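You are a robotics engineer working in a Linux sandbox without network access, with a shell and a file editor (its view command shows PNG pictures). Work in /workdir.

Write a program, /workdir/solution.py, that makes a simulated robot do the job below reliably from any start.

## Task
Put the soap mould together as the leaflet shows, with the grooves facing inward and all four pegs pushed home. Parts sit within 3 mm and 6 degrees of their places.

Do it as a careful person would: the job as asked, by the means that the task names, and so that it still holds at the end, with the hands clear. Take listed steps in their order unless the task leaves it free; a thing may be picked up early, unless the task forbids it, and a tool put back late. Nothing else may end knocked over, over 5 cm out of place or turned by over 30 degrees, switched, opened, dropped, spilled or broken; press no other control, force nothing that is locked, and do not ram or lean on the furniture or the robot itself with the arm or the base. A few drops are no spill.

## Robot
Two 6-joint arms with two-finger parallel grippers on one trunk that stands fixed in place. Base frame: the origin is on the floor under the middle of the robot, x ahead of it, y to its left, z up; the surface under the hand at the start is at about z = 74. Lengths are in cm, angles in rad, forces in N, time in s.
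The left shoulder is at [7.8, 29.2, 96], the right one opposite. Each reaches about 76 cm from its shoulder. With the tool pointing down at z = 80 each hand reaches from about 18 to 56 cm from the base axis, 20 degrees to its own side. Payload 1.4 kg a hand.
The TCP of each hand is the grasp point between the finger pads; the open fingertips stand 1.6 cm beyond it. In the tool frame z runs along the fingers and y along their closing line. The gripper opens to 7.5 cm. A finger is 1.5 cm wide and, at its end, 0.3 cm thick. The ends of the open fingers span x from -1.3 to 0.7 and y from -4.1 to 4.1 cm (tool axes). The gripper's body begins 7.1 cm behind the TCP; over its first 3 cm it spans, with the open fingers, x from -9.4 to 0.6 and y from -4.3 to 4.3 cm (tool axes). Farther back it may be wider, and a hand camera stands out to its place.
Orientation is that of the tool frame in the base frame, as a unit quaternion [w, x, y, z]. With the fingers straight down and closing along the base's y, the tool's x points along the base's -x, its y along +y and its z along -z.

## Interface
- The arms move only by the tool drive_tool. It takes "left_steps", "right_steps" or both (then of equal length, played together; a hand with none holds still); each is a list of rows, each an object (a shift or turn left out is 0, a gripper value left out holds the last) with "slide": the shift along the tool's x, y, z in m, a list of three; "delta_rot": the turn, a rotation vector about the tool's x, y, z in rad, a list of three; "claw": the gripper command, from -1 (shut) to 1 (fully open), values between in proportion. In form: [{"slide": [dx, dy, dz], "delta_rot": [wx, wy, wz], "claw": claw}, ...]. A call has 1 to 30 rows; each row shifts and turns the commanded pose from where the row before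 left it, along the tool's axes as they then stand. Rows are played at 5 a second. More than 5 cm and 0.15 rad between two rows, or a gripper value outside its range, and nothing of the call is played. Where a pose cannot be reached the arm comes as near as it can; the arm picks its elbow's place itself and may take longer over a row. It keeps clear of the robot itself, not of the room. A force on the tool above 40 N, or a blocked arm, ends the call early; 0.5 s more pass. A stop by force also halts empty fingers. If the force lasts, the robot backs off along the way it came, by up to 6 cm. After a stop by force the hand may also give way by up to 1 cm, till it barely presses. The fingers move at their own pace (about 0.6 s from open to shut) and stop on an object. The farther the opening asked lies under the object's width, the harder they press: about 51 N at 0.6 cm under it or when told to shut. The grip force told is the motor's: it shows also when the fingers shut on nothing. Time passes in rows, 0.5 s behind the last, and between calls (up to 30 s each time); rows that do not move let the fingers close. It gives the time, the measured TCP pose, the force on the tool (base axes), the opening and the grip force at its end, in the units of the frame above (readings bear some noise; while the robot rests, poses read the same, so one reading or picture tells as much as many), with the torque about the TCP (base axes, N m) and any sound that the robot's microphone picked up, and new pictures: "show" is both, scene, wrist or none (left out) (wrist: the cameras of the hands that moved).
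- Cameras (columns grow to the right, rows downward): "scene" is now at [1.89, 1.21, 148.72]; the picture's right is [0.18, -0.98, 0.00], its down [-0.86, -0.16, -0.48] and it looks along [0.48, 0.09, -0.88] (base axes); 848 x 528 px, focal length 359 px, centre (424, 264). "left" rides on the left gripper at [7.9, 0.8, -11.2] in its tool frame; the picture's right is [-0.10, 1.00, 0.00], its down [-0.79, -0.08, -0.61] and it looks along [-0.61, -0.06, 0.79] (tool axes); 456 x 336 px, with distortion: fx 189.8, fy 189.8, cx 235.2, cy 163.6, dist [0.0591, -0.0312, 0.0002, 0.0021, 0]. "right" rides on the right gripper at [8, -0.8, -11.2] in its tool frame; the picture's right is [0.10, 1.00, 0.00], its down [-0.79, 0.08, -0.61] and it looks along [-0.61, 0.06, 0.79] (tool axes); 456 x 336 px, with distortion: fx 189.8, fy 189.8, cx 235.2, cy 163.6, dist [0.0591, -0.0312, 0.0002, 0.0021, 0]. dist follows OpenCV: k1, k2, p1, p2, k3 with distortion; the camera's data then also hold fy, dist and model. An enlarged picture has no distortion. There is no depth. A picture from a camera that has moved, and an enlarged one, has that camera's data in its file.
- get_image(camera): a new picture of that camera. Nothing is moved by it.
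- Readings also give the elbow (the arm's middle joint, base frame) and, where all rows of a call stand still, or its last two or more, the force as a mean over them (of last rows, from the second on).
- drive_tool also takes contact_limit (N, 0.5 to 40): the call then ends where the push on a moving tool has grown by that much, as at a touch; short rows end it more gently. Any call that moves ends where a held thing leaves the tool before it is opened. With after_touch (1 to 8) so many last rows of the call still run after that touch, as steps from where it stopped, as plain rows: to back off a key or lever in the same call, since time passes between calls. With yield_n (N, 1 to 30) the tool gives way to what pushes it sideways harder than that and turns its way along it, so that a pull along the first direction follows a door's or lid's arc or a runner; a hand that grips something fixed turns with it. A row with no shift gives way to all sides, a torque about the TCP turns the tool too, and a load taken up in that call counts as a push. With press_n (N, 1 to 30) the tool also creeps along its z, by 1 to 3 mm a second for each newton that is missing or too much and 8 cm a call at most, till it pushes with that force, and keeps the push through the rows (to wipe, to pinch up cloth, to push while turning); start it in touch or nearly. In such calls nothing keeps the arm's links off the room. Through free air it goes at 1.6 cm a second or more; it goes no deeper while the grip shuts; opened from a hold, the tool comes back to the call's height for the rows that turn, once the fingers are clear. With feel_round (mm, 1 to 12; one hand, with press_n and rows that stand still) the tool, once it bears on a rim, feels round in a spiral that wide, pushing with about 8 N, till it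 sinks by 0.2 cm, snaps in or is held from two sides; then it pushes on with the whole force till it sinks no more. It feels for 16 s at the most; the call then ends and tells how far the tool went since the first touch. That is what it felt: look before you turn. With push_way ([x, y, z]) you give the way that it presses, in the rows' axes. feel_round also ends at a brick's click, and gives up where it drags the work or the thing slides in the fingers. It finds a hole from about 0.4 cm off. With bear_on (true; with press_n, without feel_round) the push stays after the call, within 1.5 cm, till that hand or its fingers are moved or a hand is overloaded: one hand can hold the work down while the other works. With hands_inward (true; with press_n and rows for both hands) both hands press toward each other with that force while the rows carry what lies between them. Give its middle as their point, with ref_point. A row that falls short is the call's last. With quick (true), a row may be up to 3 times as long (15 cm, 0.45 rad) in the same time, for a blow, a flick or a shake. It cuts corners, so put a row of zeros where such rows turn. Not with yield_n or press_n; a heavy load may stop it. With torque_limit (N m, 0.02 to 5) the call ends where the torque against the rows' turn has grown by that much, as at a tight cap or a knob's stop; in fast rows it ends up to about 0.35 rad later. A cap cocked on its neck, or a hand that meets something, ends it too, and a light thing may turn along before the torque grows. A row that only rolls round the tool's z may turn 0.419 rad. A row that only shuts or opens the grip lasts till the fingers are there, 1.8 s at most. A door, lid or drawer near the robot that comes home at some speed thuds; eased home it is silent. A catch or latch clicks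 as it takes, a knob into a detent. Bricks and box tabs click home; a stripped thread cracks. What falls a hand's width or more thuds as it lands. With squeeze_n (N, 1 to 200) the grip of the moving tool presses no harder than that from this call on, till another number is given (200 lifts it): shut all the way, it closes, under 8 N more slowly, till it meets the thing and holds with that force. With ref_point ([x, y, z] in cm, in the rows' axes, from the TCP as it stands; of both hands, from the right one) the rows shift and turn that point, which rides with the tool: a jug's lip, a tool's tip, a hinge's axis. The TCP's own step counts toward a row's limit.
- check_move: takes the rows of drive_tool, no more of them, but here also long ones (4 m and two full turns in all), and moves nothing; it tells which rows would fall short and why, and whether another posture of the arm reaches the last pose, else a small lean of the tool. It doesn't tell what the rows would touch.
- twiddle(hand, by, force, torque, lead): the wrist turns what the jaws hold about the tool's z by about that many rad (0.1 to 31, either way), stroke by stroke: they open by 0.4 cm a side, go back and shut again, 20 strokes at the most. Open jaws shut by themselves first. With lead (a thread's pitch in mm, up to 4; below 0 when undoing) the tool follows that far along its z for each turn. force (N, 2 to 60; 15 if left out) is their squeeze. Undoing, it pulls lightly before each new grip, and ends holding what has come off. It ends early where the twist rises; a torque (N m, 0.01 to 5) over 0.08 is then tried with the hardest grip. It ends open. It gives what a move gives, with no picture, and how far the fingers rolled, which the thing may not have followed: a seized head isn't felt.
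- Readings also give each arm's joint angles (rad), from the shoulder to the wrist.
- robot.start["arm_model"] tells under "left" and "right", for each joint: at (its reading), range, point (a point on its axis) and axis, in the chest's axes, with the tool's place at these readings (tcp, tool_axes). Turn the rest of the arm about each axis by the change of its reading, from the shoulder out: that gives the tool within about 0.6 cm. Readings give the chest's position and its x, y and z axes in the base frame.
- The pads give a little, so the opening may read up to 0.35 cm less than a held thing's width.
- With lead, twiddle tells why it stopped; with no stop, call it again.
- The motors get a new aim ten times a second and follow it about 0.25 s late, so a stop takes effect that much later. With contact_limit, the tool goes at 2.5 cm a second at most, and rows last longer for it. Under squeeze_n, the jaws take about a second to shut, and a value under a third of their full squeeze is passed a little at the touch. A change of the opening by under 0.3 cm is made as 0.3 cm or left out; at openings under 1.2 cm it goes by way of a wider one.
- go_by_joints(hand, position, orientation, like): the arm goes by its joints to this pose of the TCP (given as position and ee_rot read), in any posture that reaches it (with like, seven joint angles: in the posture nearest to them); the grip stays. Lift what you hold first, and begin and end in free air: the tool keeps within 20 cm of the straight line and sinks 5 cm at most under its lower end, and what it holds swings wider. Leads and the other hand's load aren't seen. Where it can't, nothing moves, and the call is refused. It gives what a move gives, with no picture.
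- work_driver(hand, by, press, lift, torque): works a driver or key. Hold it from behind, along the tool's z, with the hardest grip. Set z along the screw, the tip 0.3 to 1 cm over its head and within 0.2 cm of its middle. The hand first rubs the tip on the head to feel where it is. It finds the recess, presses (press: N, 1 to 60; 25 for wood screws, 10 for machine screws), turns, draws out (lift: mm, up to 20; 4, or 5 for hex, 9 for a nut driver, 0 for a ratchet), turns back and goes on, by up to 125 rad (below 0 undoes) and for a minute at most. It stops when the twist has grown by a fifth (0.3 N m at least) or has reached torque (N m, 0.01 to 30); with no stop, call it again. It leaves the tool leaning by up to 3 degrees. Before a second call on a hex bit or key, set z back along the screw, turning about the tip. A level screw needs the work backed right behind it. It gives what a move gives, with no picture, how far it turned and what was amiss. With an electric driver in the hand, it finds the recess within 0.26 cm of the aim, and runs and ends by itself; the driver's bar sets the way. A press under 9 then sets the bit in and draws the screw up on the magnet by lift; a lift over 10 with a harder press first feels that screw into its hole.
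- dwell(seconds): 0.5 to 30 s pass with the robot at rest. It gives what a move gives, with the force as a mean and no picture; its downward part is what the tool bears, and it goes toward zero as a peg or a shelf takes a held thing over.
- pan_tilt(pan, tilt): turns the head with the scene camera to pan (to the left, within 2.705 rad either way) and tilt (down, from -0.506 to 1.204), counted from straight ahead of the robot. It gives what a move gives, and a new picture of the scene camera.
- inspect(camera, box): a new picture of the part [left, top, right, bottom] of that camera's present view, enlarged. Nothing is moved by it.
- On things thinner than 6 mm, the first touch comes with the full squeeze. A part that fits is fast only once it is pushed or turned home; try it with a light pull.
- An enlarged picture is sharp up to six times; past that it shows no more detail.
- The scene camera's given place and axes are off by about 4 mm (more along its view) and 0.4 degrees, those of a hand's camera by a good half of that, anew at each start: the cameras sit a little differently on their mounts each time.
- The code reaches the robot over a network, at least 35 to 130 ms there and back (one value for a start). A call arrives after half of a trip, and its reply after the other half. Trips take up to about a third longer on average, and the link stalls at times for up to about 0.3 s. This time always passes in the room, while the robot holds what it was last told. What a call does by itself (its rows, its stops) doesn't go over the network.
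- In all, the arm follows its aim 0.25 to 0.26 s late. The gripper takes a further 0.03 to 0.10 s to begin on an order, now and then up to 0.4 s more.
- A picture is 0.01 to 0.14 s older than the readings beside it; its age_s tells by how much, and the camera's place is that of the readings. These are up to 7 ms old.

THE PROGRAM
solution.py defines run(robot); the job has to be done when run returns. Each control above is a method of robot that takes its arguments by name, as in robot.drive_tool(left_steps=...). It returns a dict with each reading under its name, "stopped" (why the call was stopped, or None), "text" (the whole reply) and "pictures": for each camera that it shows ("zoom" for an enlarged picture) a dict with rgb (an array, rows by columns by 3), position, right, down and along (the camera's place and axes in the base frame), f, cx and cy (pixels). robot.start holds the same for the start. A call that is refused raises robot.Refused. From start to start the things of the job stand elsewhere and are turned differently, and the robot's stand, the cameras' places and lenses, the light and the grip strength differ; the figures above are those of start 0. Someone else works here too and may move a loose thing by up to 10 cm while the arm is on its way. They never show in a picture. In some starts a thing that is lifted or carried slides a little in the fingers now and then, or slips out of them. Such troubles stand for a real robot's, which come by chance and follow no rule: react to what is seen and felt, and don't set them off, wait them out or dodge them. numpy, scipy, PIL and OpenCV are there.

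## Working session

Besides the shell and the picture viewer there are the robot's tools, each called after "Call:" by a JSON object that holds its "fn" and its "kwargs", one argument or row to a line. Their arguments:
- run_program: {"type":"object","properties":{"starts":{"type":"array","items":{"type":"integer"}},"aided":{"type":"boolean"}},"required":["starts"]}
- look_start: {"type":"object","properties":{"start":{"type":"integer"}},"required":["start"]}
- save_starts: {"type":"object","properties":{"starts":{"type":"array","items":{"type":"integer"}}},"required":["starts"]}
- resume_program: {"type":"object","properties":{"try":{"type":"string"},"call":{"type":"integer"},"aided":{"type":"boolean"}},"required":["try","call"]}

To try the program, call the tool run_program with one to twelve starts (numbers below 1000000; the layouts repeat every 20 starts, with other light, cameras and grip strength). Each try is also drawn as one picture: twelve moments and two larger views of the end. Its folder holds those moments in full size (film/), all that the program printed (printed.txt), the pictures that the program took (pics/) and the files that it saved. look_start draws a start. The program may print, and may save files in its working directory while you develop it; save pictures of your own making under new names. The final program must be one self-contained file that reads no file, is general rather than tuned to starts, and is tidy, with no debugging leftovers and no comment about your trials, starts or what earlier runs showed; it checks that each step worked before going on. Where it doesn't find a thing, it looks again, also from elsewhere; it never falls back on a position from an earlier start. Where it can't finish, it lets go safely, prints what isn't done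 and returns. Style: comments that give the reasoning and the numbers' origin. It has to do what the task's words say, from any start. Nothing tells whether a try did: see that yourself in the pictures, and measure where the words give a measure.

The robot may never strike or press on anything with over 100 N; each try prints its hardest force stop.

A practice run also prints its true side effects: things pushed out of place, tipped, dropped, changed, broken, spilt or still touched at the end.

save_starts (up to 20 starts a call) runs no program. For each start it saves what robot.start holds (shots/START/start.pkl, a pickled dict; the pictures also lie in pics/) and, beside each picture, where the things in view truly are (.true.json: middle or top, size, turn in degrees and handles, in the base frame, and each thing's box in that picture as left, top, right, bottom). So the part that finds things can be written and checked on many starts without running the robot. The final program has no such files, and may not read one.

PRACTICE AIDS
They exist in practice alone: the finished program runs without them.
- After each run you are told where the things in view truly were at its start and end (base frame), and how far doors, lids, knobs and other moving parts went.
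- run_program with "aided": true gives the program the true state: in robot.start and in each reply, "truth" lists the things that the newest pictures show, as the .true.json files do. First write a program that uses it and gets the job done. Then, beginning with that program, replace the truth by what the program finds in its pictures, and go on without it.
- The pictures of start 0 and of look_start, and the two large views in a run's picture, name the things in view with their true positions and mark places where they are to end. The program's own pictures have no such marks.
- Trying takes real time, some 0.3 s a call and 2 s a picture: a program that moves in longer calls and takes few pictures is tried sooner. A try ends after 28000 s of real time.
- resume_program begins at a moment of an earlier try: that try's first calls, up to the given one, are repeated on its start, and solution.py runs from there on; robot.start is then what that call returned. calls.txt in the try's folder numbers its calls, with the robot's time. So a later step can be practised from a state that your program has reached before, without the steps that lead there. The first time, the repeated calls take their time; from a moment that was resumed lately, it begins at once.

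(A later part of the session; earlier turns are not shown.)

View /workdir/tmp/m0.png

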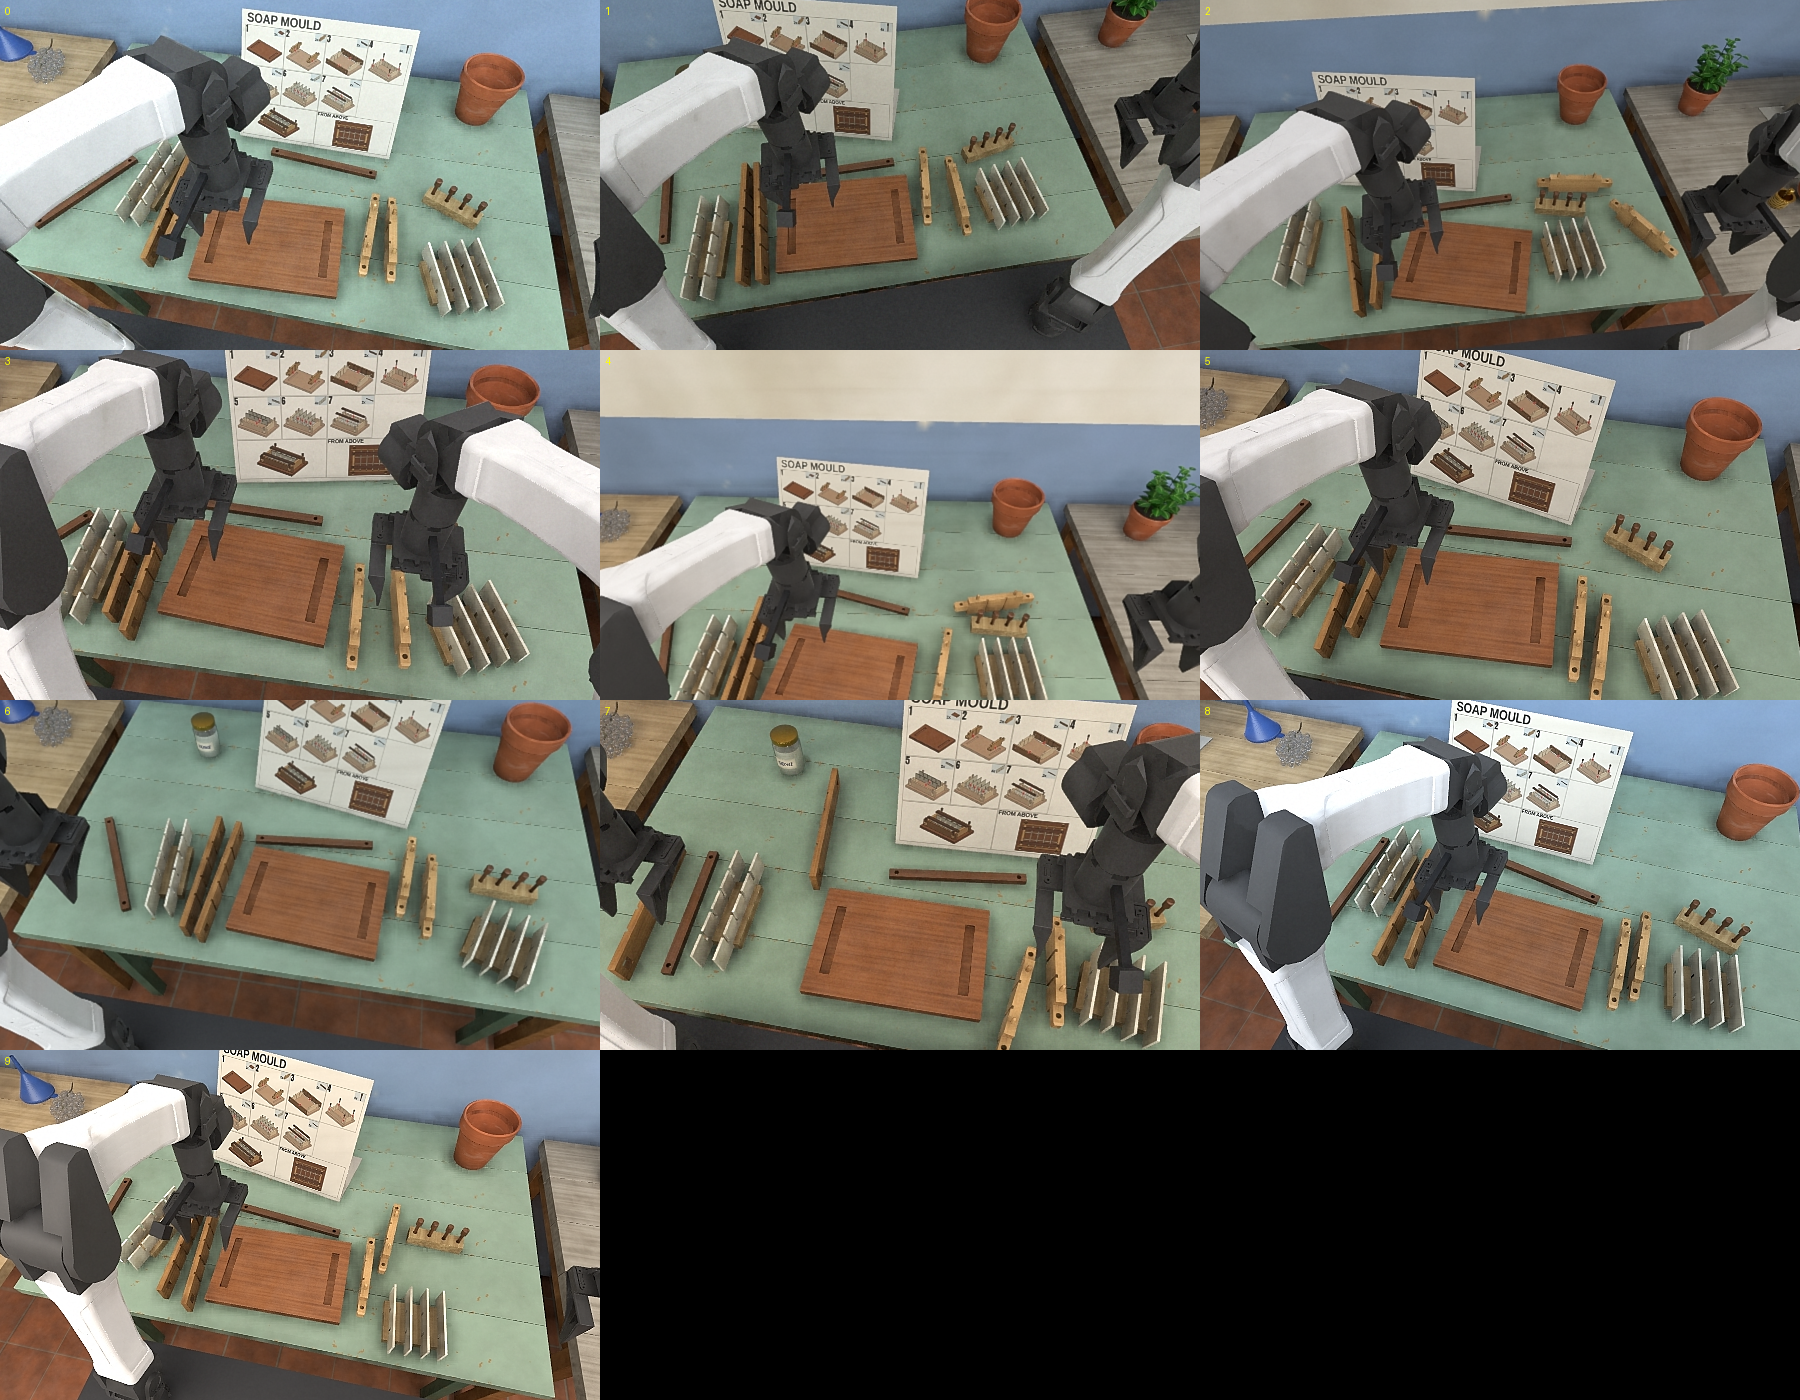

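View /workdir/tmp/m1.png

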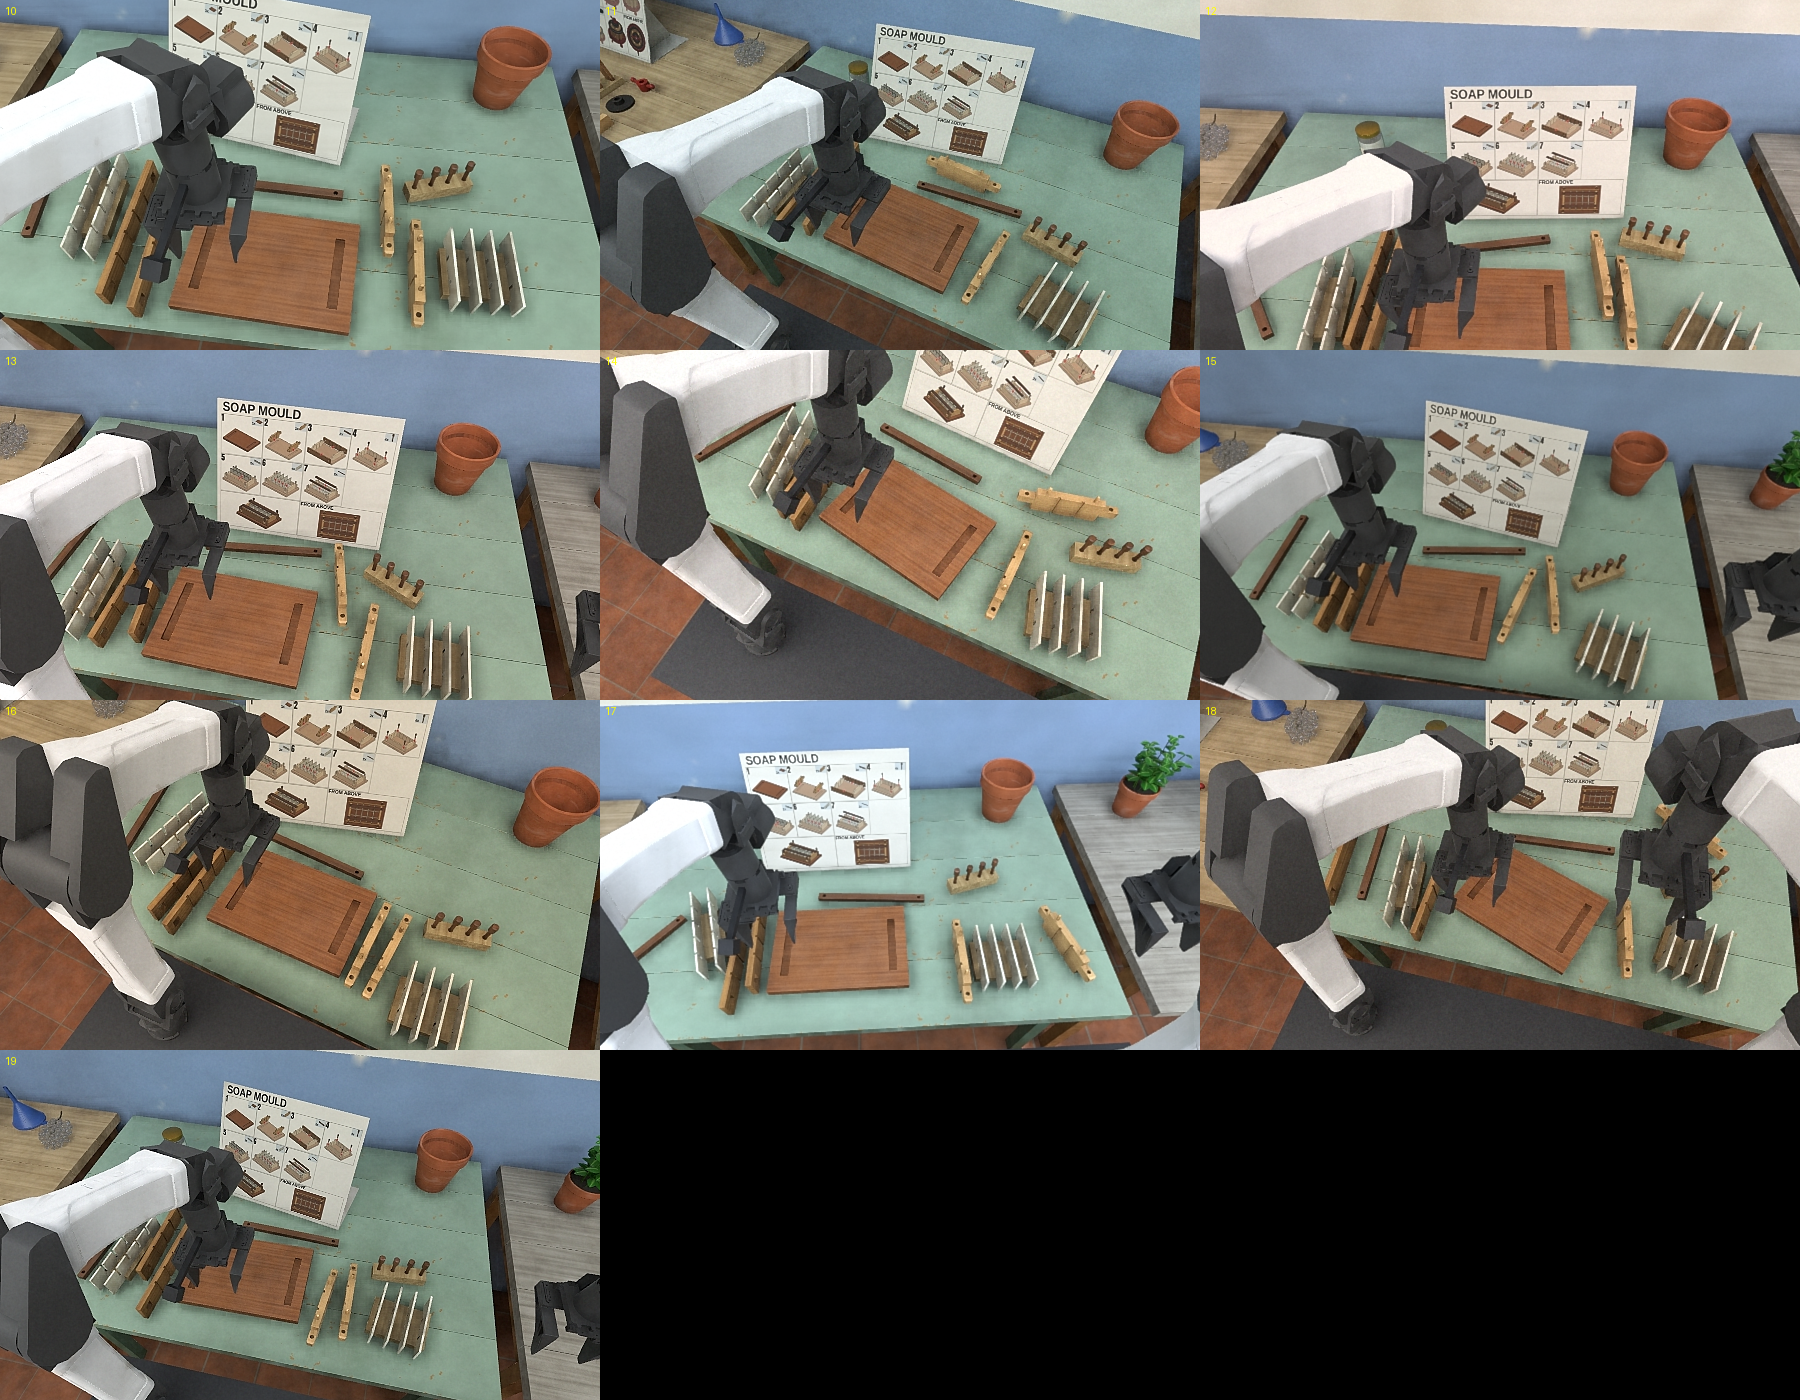

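```bash
cd /workdir; cat > solution.py <<'E'
import numpy as np, time, os, pickle
from scipy.spatial.transform import Rotation as Ro
def pose(r,h):
    T=np.eye(4); q=r[h+'_ee_rot']; T[:3,:3]=Ro.from_quat([q[1],q[2],q[3],q[0]]).as_matrix(); T[:3,3]=r[h+'_position']; return T
def run(robot):
    print(os.getcwd(), os.listdir('.'))
    def d(tag,rows,**k):
        t=time.time()
        r=robot.drive_tool(left_steps=rows,**k)
        T=pose(r,'left')
        print(tag,r['t'],r['left_position'],r['left_ee_rot'],r['left_ft_force'],r['left_joint angles'],r['stopped'],'%.2f'%(time.time()-t))
        return r
    r=d('down',[{"slide":[-0.01,0,0.01]}]*10)
    print(r['text']); print(r.keys())
    for i in range(3): d('still',[{}])
    for ax in range(3):
        for s in (1,-1):
            for i in range(8):
                v=[0,0,0]; v[ax]=0.001*s
                d('ax%d %d'%(ax,s),[{"slide":v}])
    for ax in range(3):
        for s in (1,-1):
            for i in range(5):
                v=[0,0,0]; v[ax]=0.01*s
                d('rot%d %d'%(ax,s),[{"delta_rot":v}])
    for c,b in (('left',[0,0,456,336]),('left',[120,20,348,188]),('scene',[300,190,480,325])):
        t=time.time(); r=robot.inspect(camera=c,box=b); p=r['pictures']['zoom']; print(r['text'],time.time()-t,p['rgb'].shape,p['f'],p['cx'],p['cy'],r.keys())
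    t=time.time(); r=robot.get_image(camera='left'); print(r['text'],time.time()-t)
    t=time.time(); r=robot.get_image(camera='scene'); print(r['text'],time.time()-t)
    print(robot.check_move(left_steps=[{"slide":[-0.3,0,0]}])['text'])
    t=time.time(); A=np.random.rand(600,600); [A@A for _ in range(20)]; s=0
    for i in range(3000000): s+=i
    print('cpu',time.time()-t)
E
python3 -c "
import numpy as np,time
t=time.time(); A=np.random.rand(600,600); [A@A for _ in range(20)]; s=0
for i in range(3000000): s+=i
print(time.time()-t)
import cv2,scipy; print(cv2.__version__,scipy.__version__,np.__version__)"
```

```text
0.39255833625793457
4.12.0 1.16.1 2.3.5
```

Call:
{"fn": "run_program", "kwargs": {
  "starts": [0]
}}

```text
start 0: the program ran to its end; ended at 65 s after 88 calls; force stops 0; side effects: none; picture: runs/004_start0/film.png
truly, at the start (base frame, cm): soap mould base middle [40.9, 15.8, 74.9], turned -87.0 degrees; mould end board middle [46.6, -6.4, 77.6], turned -92.0 degrees; mould side board middle [47.9, 38.0, 76.5], turned -1.0 degrees; long divider middle [51.6, 46.5, 77.1], turned -7.0 degrees; top batten middle [67.5, 7.7, 74.6], turned -96.0 degrees; mould end board middle [46.2, -11.4, 77.6], turned -87.0 degrees; mould side board middle [45.5, 41.5, 76.5], turned 0.0 degrees; long divider middle [52.2, 50.7, 77.1], turned -7.0 degrees; top batten middle [47.2, 65.2, 74.6], turned -32.0 degrees; short divider middle [37.8, -21.5, 77.1], turned -73.0 degrees; mould peg middle [61.2, -20.8, 78.2], turned -116.0 degrees; short divider middle [38.9, -25.0, 77.1], turned -73.0 degrees; mould peg middle [59.5, -24.1, 78.2], turned -116.0 degrees; short divider middle [40.0, -28.6, 77.1], turned -73.0 degrees; mould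 peg middle [57.9, -27.4, 78.2], turned -116.0 degrees; short divider middle [41.1, -32.1, 77.1], turned -73.0 degrees
truly, at the end (base frame, cm): soap mould base middle [40.9, 15.8, 74.9], turned -87.0 degrees; mould end board middle [46.6, -6.4, 77.6], turned -92.0 degrees; mould side board middle [47.9, 38.0, 76.5], turned -1.0 degrees; long divider middle [51.6, 46.5, 77.1], turned -7.0 degrees; top batten middle [67.5, 7.7, 74.6], turned -96.0 degrees; mould end board middle [46.2, -11.4, 77.6], turned -87.0 degrees; mould side board middle [45.5, 41.5, 76.5], turned 0.0 degrees; long divider middle [52.2, 50.7, 77.1], turned -7.0 degrees; top batten middle [47.2, 65.2, 74.6], turned -32.0 degrees; short divider middle [37.8, -21.5, 77.1], turned -73.0 degrees; mould peg middle [61.2, -20.8, 78.2], turned -116.0 degrees; short divider middle [38.9, -25.0, 77.1], turned -73.0 degrees; mould peg middle [59.5, -24.1, 78.2], turned -116.0 degrees; short divider middle [40.0, -28.6, 77.1], turned -73.0 degrees; mould peg middle [57.9, -27.4, 78.2], turned -116.0 degrees; short divider middle [41.1, -32.1, 77.1], turned -73.0 degrees
 0.457, 0.0, 1.538, 1.173, 1.569, 0.302] None 0.55
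rot1 -1 56.1 [37.71, 18.69, 91.21] [-0.006, 0.001, 1.0, 0.002] [3.4, -0.4, 0.8] [0.304, 0.445, 0.0, 1.552, 1.157, 1.569, 0.302] None 0.68
rot1 -1 56.9 [37.67, 18.72, 91.18] [-0.003, 0.001, 1.0, 0.002] [0.6, -0.3, -0.4] [0.304, 0.438, 0.0, 1.56, 1.15, 1.571, 0.302] None 0.64
rot2 1 57.6 [37.73, 18.74, 91.18] [-0.002, 0.004, 1.0, 0.001] [1.6, 0.3, 0.6] [0.304, 0.436, 0.0, 1.564, 1.145, 1.573, 0.297] None 0.59
rot2 1 58.4 [37.71, 18.75, 91.21] [-0.003, 0.006, 1.0, 0.001] [-1.1, 0.9, -0.5] [0.304, 0.436, 0.0, 1.562, 1.148, 1.571, 0.291] None 0.55
rot2 1 59.2 [37.73, 18.72, 91.23] [-0.002, 0.015, 1.0, 0.001] [-0.4, 0.6, 1.0] [0.307, 0.438, 0.0, 1.559, 1.148, 1.571, 0.276] None 0.54
rot2 1 59.9 [37.74, 18.74, 91.24] [-0.002, 0.017, 1.0, 0.001] [-0.8, 0.6, -1.2] [0.305, 0.438, 0.0, 1.559, 1.148, 1.571, 0.271] None 0.70
rot2 1 60.7 [37.76, 18.66, 91.29] [-0.001, 0.024, 1.0, 0.001] [-1.8, -0.2, 0.3] [0.309, 0.438, 0.0, 1.557, 1.148, 1.571, 0.26] None 0.55
rot2 -1 61.4 [37.77, 18.67, 91.25] [0.0, 0.021, 1.0, 0.001] [0.2, -0.4, 0.7] [0.309, 0.438, 0.0, 1.559, 1.147, 1.571, 0.267] None 0.56
rot2 -1 62.2 [37.78, 18.69, 91.26] [0.0, 0.017, 1.0, 0.001] [0.4, -0.3, 0.4] [0.307, 0.438, 0.0, 1.559, 1.147, 1.571, 0.272] None 0.56
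rot2 -1 62.9 [37.67, 18.71, 91.2] [-0.002, 0.011, 1.0, 0.001] [-1.1, -1.0, 0.7] [0.305, 0.436, 0.0, 1.564, 1.147, 1.571, 0.283] None 0.60
rot2 -1 63.7 [37.68, 18.68, 91.21] [-0.002, 0.008, 1.0, 0.001] [0.1, 0.5, -0.5] [0.305, 0.436, 0.0, 1.564, 1.147, 1.571, 0.29] None 0.63
rot2 -1 64.5 [37.7, 18.69, 91.21] [-0.002, 0.003, 1.0, 0.001] [0.5, -0.4, 0.1] [0.304, 0.436, 0.0, 1.564, 1.147, 1.571, 0.298] None 0.62
0.91 times; it has an f, cx and cy of its own 0.5594823360443115 (334, 456, 3) 172.6 245.5 159.4 dict_keys(['stopped', 'text', '0.91 times; it has an f, cx and cy of its own', 'pictures'])
2.03 times; it has an f, cx and cy of its own 0.2825033664703369 (334, 456, 3) 384.5 231.1 284.5 dict_keys(['stopped', 'text', '2.03 times; it has an f, cx and cy of its own', 'pictures'])
3.91 times; it has an f, cx and cy of its own 0.5650489330291748 (528, 848, 3) 1403.0 557.0 289.4 dict_keys(['stopped', 'text', '3.91 times; it has an f, cx and cy of its own', 'pictures'])
taken 0.3099679946899414
taken 0.5248439311981201
left hand would fall short: row 1 (row 1: joint 4 at its end (1 is at the shoulder); short by 18.3 cm and 0.0 rad; no clear posture reaches the last pose from here)
cpu 0.3142664432525635
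```

```bash
cd /workdir; head -78 runs/004_start0/printed.txt | cut -c1-600 | awk 'NR<20 || NR>19 {print}' | sed 's/ None//' | cut -c1-330
```

```text
/workdir/runs/004_start0 ['.link', 'solution.py', 'printed.txt', 'pics']
down 2.6 [37.71, 18.7, 91.24] [-0.001, 0.0, 1.0, 0.003] [-2.4, -0.2, 0.4] [0.305, 0.435, 0.0, 1.562, 1.147, 1.574, 0.305] 1.83
t: 2.6
left_position: [37.71, 18.7, 91.24]
left_ee_rot: [-0.001, 0.0, 1.0, 0.003]
left_ft_force: [-2.4, -0.2, 0.4]
left_moment: [-0.01, 0.05, 0.0]
left_finger_gap: 7.5
left_grasp_force: 0.0
left_joint angles: [0.305, 0.435, 0.0, 1.562, 1.147, 1.574, 0.305]
left_elbow: [18.5, 26.1, 119.89]
right_position: [27.94, -43.36, 95.72]
right_ee_rot: [0.0, 0.002, 1.0, -0.004]
right_ft_force: [-0.1, 0.6, -0.8]
right_moment: [0.0, 0.01, -0.02]
right_finger_gap: 7.5
right_grasp_force: 0.0
right_joint angles: [-0.466, 0.089, 0.0, 1.824, 1.225, 1.58, -0.461]
right_elbow: [9.9, -31.91, 122.29]
left joints allow a turn about the tool's z of: [2.443, -1.745]
chest position: [0.01, -0.02, 95.99]
chest axes: [[1.0, 0.0, 0.0], [0.0, 1.0, 0.0], [0.0, 0.0, 1.0]]
head pan, tilt: [0.185, 1.066]
dict_keys(['stopped', 'text', 't', 'left_position', 'left_ee_rot', 'left_ft_force', 'left_moment', 'left_finger_gap', 'left_grasp_force', 'left_joint angles', 'left_elbow', 'right_position', 'right_ee_rot', 'right_ft_force', 'right_moment', 'right_finger_gap', 'right_grasp_force', 'right_joint angles', 'right_elbow', "left joint
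still 3.3 [37.71, 18.7, 91.25] [-0.001, 0.0, 1.0, 0.003] [-1.7, 0.1, -0.1] [0.305, 0.435, 0.0, 1.562, 1.148, 1.574, 0.305] 0.51
still 4.1 [37.71, 18.7, 91.25] [-0.001, 0.0, 1.0, 0.003] [-1.3, -0.3, 0.3] [0.305, 0.435, 0.0, 1.562, 1.148, 1.574, 0.305] 0.51
still 4.8 [37.71, 18.7, 91.25] [-0.001, 0.0, 1.0, 0.003] [-0.9, 0.4, 0.4] [0.305, 0.435, 0.0, 1.562, 1.148, 1.574, 0.305] 0.48
ax0 1 5.6 [37.61, 18.7, 91.16] [-0.001, 0.0, 1.0, 0.003] [2.7, -0.3, -0.8] [0.305, 0.433, 0.0, 1.567, 1.145, 1.574, 0.305] 0.50
ax0 1 6.4 [37.5, 18.73, 91.14] [-0.002, 0.001, 1.0, 0.003] [1.4, -0.8, 0.2] [0.307, 0.429, 0.0, 1.576, 1.141, 1.574, 0.305] 0.74
ax0 1 7.1 [37.48, 18.74, 91.19] [-0.002, 0.001, 1.0, 0.003] [1.2, 0.0, 0.4] [0.307, 0.428, 0.0, 1.576, 1.141, 1.574, 0.305] 0.51
ax0 1 7.9 [37.32, 18.73, 91.14] [-0.002, 0.001, 1.0, 0.003] [2.4, -1.3, 0.4] [0.307, 0.424, 0.0, 1.583, 1.14, 1.574, 0.305] 0.54
ax0 1 8.7 [37.21, 18.73, 91.17] [-0.002, 0.002, 1.0, 0.003] [1.9, -1.2, 0.1] [0.309, 0.419, 0.0, 1.588, 1.138, 1.574, 0.305] 0.65
ax0 1 9.5 [37.16, 18.71, 91.19] [-0.001, 0.001, 1.0, 0.003] [0.6, -0.6, 0.3] [0.309, 0.417, 0.0, 1.592, 1.136, 1.574, 0.307] 0.55
ax0 1 10.2 [37.06, 18.73, 91.15] [-0.002, 0.002, 1.0, 0.003] [1.4, -0.6, -0.2] [0.309, 0.414, 0.0, 1.597, 1.136, 1.574, 0.307] 0.61
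ax0 1 11.0 [36.9, 18.71, 91.16] [-0.001, 0.002, 1.0, 0.003] [2.7, 0.1, 0.0] [0.311, 0.407, 0.0, 1.606, 1.131, 1.574, 0.309] 0.55
ax0 -1 11.8 [37.01, 18.67, 91.21] [0.0, 0.002, 1.0, 0.003] [-0.7, -0.1, 0.5] [0.311, 0.408, 0.0, 1.6, 1.133, 1.574, 0.309] 0.74
ax0 -1 12.5 [37.11, 18.72, 91.22] [0.001, 0.001, 1.0, 0.002] [-0.9, 0.3, -0.1] [0.309, 0.41, 0.0, 1.597, 1.133, 1.574, 0.309] 0.54
ax0 -1 13.3 [37.33, 18.69, 91.26] [0.001, 0.001, 1.0, 0.002] [-0.9, -0.2, -0.4] [0.309, 0.417, 0.0, 1.587, 1.136, 1.574, 0.307] 0.56
ax0 -1 14.0 [37.33, 18.68, 91.26] [0.001, 0.001, 1.0, 0.002] [-1.2, 0.4, -0.7] [0.309, 0.417, 0.0, 1.587, 1.136, 1.574, 0.307] 0.54
ax0 -1 14.8 [37.48, 18.7, 91.26] [0.001, 0.0, 1.0, 0.002] [-1.2, 1.0, -0.3] [0.307, 0.422, 0.0, 1.58, 1.14, 1.574, 0.307] 0.54
ax0 -1 15.5 [37.5, 18.68, 91.2] [0.0, 0.001, 1.0, 0.003] [-1.1, -0.3, -1.0] [0.307, 0.426, 0.0, 1.576, 1.14, 1.574, 0.307] 0.65
ax0 -1 16.3 [37.6, 18.62, 91.18] [0.0, 0.001, 1.0, 0.002] [-1.3, 0.6, -0.3] [0.307, 0.431, 0.0, 1.571, 1.141, 1.574, 0.307] 0.64
ax0 -1 17.0 [37.71, 18.64, 91.21] [0.001, 0.001, 1.0, 0.002] [-0.4, 1.4, -0.8] [0.307, 0.433, 0.0, 1.566, 1.141, 1.574, 0.305] 0.74
ax1 1 17.8 [37.75, 18.7, 91.22] [0.001, 0.0, 1.0, 0.002] [0.3, -0.4, 1.0] [0.305, 0.433, 0.0, 1.566, 1.141, 1.574, 0.304] 0.55
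ax1 1 18.6 [37.77, 18.8, 91.22] [0.001, 0.0, 1.0, 0.002] [-0.3, -0.3, -0.6] [0.302, 0.433, 0.0, 1.566, 1.141, 1.574, 0.302] 0.57
ax1 1 19.3 [37.74, 18.97, 91.16] [-0.001, 0.0, 1.0, 0.003] [-2.1, -0.1, -0.1] [0.298, 0.433, 0.0, 1.569, 1.141, 1.574, 0.298] 0.52
ax1 1 20.1 [37.71, 19.06, 91.12] [-0.001, 0.0, 1.0, 0.003] [-0.4, -0.3, -0.2] [0.297, 0.431, 0.0, 1.571, 1.141, 1.574, 0.297] 0.52
ax1 1 20.8 [37.77, 19.15, 91.15] [-0.001, 0.0, 1.0, 0.003] [0.1, 0.5, 1.0] [0.293, 0.433, 0.0, 1.569, 1.143, 1.576, 0.293] 0.50
ax1 1 21.6 [37.71, 19.25, 91.13] [-0.001, 0.0, 1.0, 0.003] [1.0, -0.6, -0.1] [0.291, 0.431, 0.0, 1.573, 1.141, 1.576, 0.291] 0.48
ax1 1 22.4 [37.71, 19.34, 91.17] [-0.001, 0.0, 1.0, 0.003] [0.8, -0.9, 0.9] [0.29, 0.428, 0.0, 1.574, 1.141, 1.576, 0.29] 0.75
ax1 1 23.1 [37.76, 19.44, 91.17] [-0.001, 0.0, 1.0, 0.003] [0.7, -0.6, 0.0] [0.286, 0.429, 0.0, 1.574, 1.141, 1.576, 0.286] 0.53
ax1 -1 23.9 [37.72, 19.37, 91.17] [-0.001, 0.001, 1.0, 0.003] [-0.3, -0.1, 0.2] [0.288, 0.429, 0.0, 1.574, 1.141, 1.576, 0.286] 0.54
ax1 -1 24.6 [37.71, 19.27, 91.2] [-0.001, 0.002, 1.0, 0.003] [0.0, 1.0, 0.4] [0.291, 0.429, 0.0, 1.573, 1.143, 1.576, 0.288] 0.50
ax1 -1 25.4 [37.7, 19.25, 91.21] [-0.001, 0.002, 1.0, 0.003] [0.3, 0.8, -0.8] [0.293, 0.429, 0.0, 1.573, 1.143, 1.576, 0.29] 0.54
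ax1 -1 26.1 [37.7, 19.1, 91.2] [-0.001, 0.002, 1.0, 0.003] [-1.7, 1.3, 0.1] [0.295, 0.429, 0.0, 1.571, 1.143, 1.576, 0.293] 0.54
ax1 -1 26.9 [37.7, 19.11, 91.2] [-0.001, 0.002, 1.0, 0.003] [-1.7, -0.1, -0.7] [0.295, 0.429, 0.0, 1.571, 1.143, 1.574, 0.291] 0.50
ax1 -1 27.6 [37.74, 19.0, 91.2] [0.0, 0.002, 1.0, 0.003] [-2.2, 0.6, -0.3] [0.298, 0.431, 0.0, 1.569, 1.143, 1.574, 0.295] 0.66
ax1 -1 28.4 [37.8, 18.86, 91.25] [0.001, 0.002, 1.0, 0.002] [-1.5, 0.4, -1.1] [0.302, 0.433, 0.0, 1.564, 1.145, 1.574, 0.298] 0.47
ax1 -1 29.3 [37.72, 18.75, 91.22] [0.0, 0.002, 1.0, 0.003] [-1.1, 0.7, 0.4] [0.304, 0.433, 0.0, 1.566, 1.143, 1.574, 0.3] 0.53
ax2 1 30.0 [37.76, 18.72, 91.18] [0.0, 0.002, 1.0, 0.003] [-1.1, -0.7, -0.7] [0.305, 0.436, 0.0, 1.564, 1.143, 1.574, 0.3] 0.52
ax2 1 30.8 [37.76, 18.74, 91.11] [0.0, 0.002, 1.0, 0.003] [-0.7, 1.3, 0.7] [0.304, 0.436, 0.0, 1.567, 1.14, 1.574, 0.3] 0.53
ax2 1 31.5 [37.76, 18.71, 90.98] [0.0, 0.002, 1.0, 0.003] [-0.2, -0.4, 0.9] [0.305, 0.436, 0.0, 1.571, 1.136, 1.574, 0.3] 0.52
ax2 1 32.3 [37.76, 18.7, 90.85] [0.0, 0.002, 1.0, 0.003] [-0.1, 0.8, 0.3] [0.305, 0.438, 0.0, 1.573, 1.131, 1.574, 0.302] 0.52
ax2 1 33.0 [37.8, 18.7, 90.7] [0.0, 0.002, 1.0, 0.003] [-0.1, 0.6, 0.2] [0.305, 0.442, 0.0, 1.574, 1.127, 1.574, 0.302] 0.68
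ax2 1 33.8 [37.8, 18.71, 90.71] [0.0, 0.002, 1.0, 0.003] [0.0, 0.0, 0.3] [0.305, 0.44, 0.0, 1.574, 1.127, 1.574, 0.302] 0.49
ax2 1 34.6 [37.7, 18.73, 90.57] [-0.001, 0.002, 1.0, 0.003] [1.2, -0.6, -0.4] [0.305, 0.44, 0.0, 1.583, 1.121, 1.574, 0.3] 0.49
ax2 1 35.3 [37.71, 18.71, 90.52] [-0.001, 0.002, 1.0, 0.003] [1.0, -0.2, 0.1] [0.305, 0.44, 0.0, 1.585, 1.119, 1.574, 0.302] 0.50
ax2 -1 36.1 [37.72, 18.69, 90.54] [0.0, 0.002, 1.0, 0.003] [-0.7, 0.3, 0.0] [0.305, 0.44, 0.0, 1.585, 1.119, 1.574, 0.302] 0.47
ax2 -1 36.8 [37.73, 18.74, 90.59] [0.0, 0.002, 1.0, 0.003] [0.4, -0.2, -0.7] [0.304, 0.44, 0.0, 1.583, 1.122, 1.574, 0.302] 0.54
ax2 -1 37.6 [37.79, 18.7, 90.65] [0.0, 0.002, 1.0, 0.002] [-1.0, 1.2, -0.3] [0.305, 0.44, 0.0, 1.58, 1.124, 1.574, 0.302] 0.53
ax2 -1 38.4 [37.78, 18.75, 90.73] [0.0, 0.001, 1.0, 0.003] [-2.0, 0.0, -0.6] [0.304, 0.44, 0.0, 1.576, 1.127, 1.574, 0.302] 0.77
ax2 -1 39.1 [37.77, 18.73, 90.81] [0.0, 0.001, 1.0, 0.003] [-1.2, -0.2, -0.3] [0.304, 0.44, 0.0, 1.574, 1.129, 1.574, 0.302] 0.48
ax2 -1 39.9 [37.7, 18.74, 90.89] [-0.001, 0.001, 1.0, 0.003] [0.7, 0.1, -0.4] [0.304, 0.436, 0.0, 1.574, 1.134, 1.574, 0.302] 0.52
ax2 -1 40.6 [37.73, 18.71, 91.03] [0.0, 0.002, 1.0, 0.003] [-1.0, -0.6, -0.7] [0.305, 0.436, 0.0, 1.569, 1.138, 1.574, 0.302] 0.52
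ax2 -1 41.4 [37.76, 18.74, 91.06] [0.0, 0.001, 1.0, 0.003] [0.4, 0.1, -0.9] [0.304, 0.436, 0.0, 1.567, 1.14, 1.574, 0.302] 0.52
rot0 1 42.1 [37.66, 18.7, 91.1] [0.0, 0.001, 1.0, -0.001] [-0.9, 1.1, -0.5] [0.304, 0.431, 0.0, 1.573, 1.136, 1.569, 0.302] 0.54
rot0 1 42.9 [37.66, 18.71, 91.12] [0.0, -0.001, 1.0, -0.006] [2.9, -1.0, 0.0] [0.298, 0.428, 0.0, 1.578, 1.133, 1.559, 0.298] 0.56
rot0 1 43.7 [37.64, 18.72, 91.13] [0.0, -0.002, 1.0, -0.01] [2.2, -0.1, 0.5] [0.295, 0.426, 0.0, 1.581, 1.129, 1.55, 0.298] 0.80
```

```bash
cd /workdir; mkdir -p src dev; cat > dev/kin0.py <<'E'
import numpy as np, pickle
from scipy.spatial.transform import Rotation as Ro
def rx(a): c,s=np.cos(a),np.sin(a); return np.array([[1,0,0],[0,c,-s],[0,s,c]])
def ry(a): c,s=np.cos(a),np.sin(a); return np.array([[c,0,s],[0,1,0],[-s,0,c]])
def rz(a): c,s=np.cos(a),np.sin(a); return np.array([[c,-s,0],[s,c,0],[0,0,1]])
for s in range(20):
    d=pickle.load(open(f'/workdir/shots/{s}/start.pkl','rb'))
    for h,sg in (('left',-1),('right',1)):
        m=d['arm_model'][h]; q=m['at']; P=np.array(m['point'])
        az=sg*q[0]; A=rz(az); S=q[1]+q[3]+q[4]
        out=[]
        R=A@ry(S)@rx(sg*(q[5]-np.pi/2))@rz(sg*q[6])
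        e=Ro.from_matrix(R.T@np.array(m['tool_axes']).T).as_rotvec()
        l=(A@ry(S)).T@(P[5]-P[4])
        W=P[4]+A@ry(S)@[0,0,l[2]]
        if s<3: print(h,P[0],(A.T@(P[1]-P[0])).round(2),((A@ry(q[1])).T@(P[3]-P[1])).round(2),((A@ry(q[1]+q[3])).T@(P[4]-P[3])).round(2),l.round(2),(R.T@(m['tcp']-W)).round(2),e.round(4), np.array(d[h+'_position'])-m['tcp'])
    print(s,[ (c,d['pictures'][c]['f'],d['pictures'][c]['rgb'].shape[:2]) for c in d['pictures']], d['pictures']['scene']['position'])
E
python3 dev/kin0.py
```

```text
left [ 6.   30.   -4.09] [ 2.   -0.    4.09] [ 1.00e-02 -0.00e+00  2.64e+01] [-6.   0.  24.5] [-3.94  0.    7.4 ] [4.410e+00 1.000e-02 1.663e+01] [-0.0001  0.0001 -0.0001] [-1.0e-02  0.0e+00  9.6e+01]
right [  6.   -30.    -4.09] [2.   0.01 4.09] [ 0.00e+00 -1.00e-02  2.64e+01] [-6.   0.  24.5] [-3.95 -0.    7.4 ] [ 4.400e+00 -1.000e-02  1.663e+01] [ 0.     -0.0001  0.0001] [ 0.    0.   95.99]
0 [('scene', 358.7, (528, 848)), ('right', 189.8, (336, 456)), ('left', 189.8, (336, 456))] [  1.89   1.21 148.72]
left [ 6.   30.   -4.09] [ 2.   -0.01  4.09] [1.00e-02 0.00e+00 2.64e+01] [-6.   -0.   24.49] [-3.96  0.01  7.4 ] [4.390e+00 1.000e-02 1.663e+01] [-0.0001 -0.      0.    ] [-1.000e-02 -1.000e-02  9.598e+01]
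right [  6.   -30.    -4.09] [2.   0.01 4.09] [-0.000e+00 -1.000e-02  2.639e+01] [-6.   0.  24.5] [-3.95 -0.    7.4 ] [ 4.4   0.   16.63] [ 0.0001  0.     -0.0001] [-1.000e-02  0.000e+00  9.599e+01]
1 [('scene', 325.6, (528, 848)), ('right', 189.8, (336, 456)), ('left', 189.8, (336, 456))] [  0.97  -0.9  147.9 ]
left [ 6.   30.   -4.09] [2.   0.   4.09] [-1.00e-02 -1.00e-02  2.64e+01] [-6.010e+00  1.000e-02  2.451e+01] [-3.95 -0.01  7.4 ] [ 4.4  -0.   16.63] [ 0.0001 -0.0001 -0.0001] [-1.000e-02  0.000e+00  9.599e+01]
right [  6.   -30.    -4.09] [2.   0.   4.09] [ 0.   0.  26.4] [-6.  -0.  24.5] [-3.95 -0.01  7.4 ] [ 4.4  -0.   16.64] [ 0.0001 -0.0002  0.0001] [ 0.    0.   95.99]
2 [('scene', 316.2, (528, 848)), ('right', 189.8, (336, 456)), ('left', 189.8, (336, 456))] [  2.07  -0.69 148.83]
3 [('scene', 423.0, (528, 848)), ('right', 189.8, (336, 456)), ('left', 189.8, (336, 456))] [  1.96   0.88 148.73]
4 [('scene', 329.7, (528, 848)), ('right', 189.8, (336, 456)), ('left', 189.8, (336, 456))] [  2.86   0.24 149.69]
5 [('scene', 413.4, (528, 848)), ('right', 189.8, (336, 456)), ('left', 189.8, (336, 456))] [  1.97   1.37 148.83]
6 [('scene', 380.4, (528, 848)), ('right', 189.8, (336, 456)), ('left', 189.8, (336, 456))] [  1.53   1.01 148.37]
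7 [('scene', 430.0, (528, 848)), ('right', 189.8, (336, 456)), ('left', 189.8, (336, 456))] [  1.76   1.16 148.59]
8 [('scene', 376.9, (528, 848)), ('right', 189.8, (336, 456)), ('left', 189.8, (336, 456))] [  1.78   1.9  148.77]
9 [('scene', 336.2, (528, 848)), ('right', 189.8, (336, 456)), ('left', 189.8, (336, 456))] [  1.58   1.35 148.48]
10 [('scene', 437.0, (528, 848)), ('right', 189.8, (336, 456)), ('left', 189.8, (336, 456))] [  2.27   0.79 148.79]
11 [('scene', 351.3, (528, 848)), ('right', 189.8, (336, 456)), ('left', 189.8, (336, 456))] [  1.67   3.04 149.1 ]
12 [('scene', 422.9, (528, 848)), ('right', 189.8, (336, 456)), ('left', 189.8, (336, 456))] [  3.13   0.59 150.08]
13 [('scene', 389.3, (528, 848)), ('right', 189.8, (336, 456)), ('left', 189.8, (336, 456))] [  2.36   1.18 149.21]
14 [('scene', 375.5, (528, 848)), ('right', 189.8, (336, 456)), ('left', 189.8, (336, 456))] [  0.51   2.47 147.93]
15 [('scene', 326.0, (528, 848)), ('right', 189.8, (336, 456)), ('left', 189.8, (336, 456))] [  2.02   0.93 148.8 ]
16 [('scene', 370.8, (528, 848)), ('right', 189.8, (336, 456)), ('left', 189.8, (336, 456))] [  1.04   2.68 148.4 ]
17 [('scene', 342.3, (528, 848)), ('right', 189.8, (336, 456)), ('left', 189.8, (336, 456))] [  2.22  -0.39 148.96]
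18 [('scene', 332.2, (528, 848)), ('right', 189.8, (336, 456)), ('left', 189.8, (336, 456))] [  1.05   1.37 148.04]
19 [('scene', 328.4, (528, 848)), ('right', 189.8, (336, 456)), ('left', 189.8, (336, 456))] [  2.01   1.42 148.77]
```

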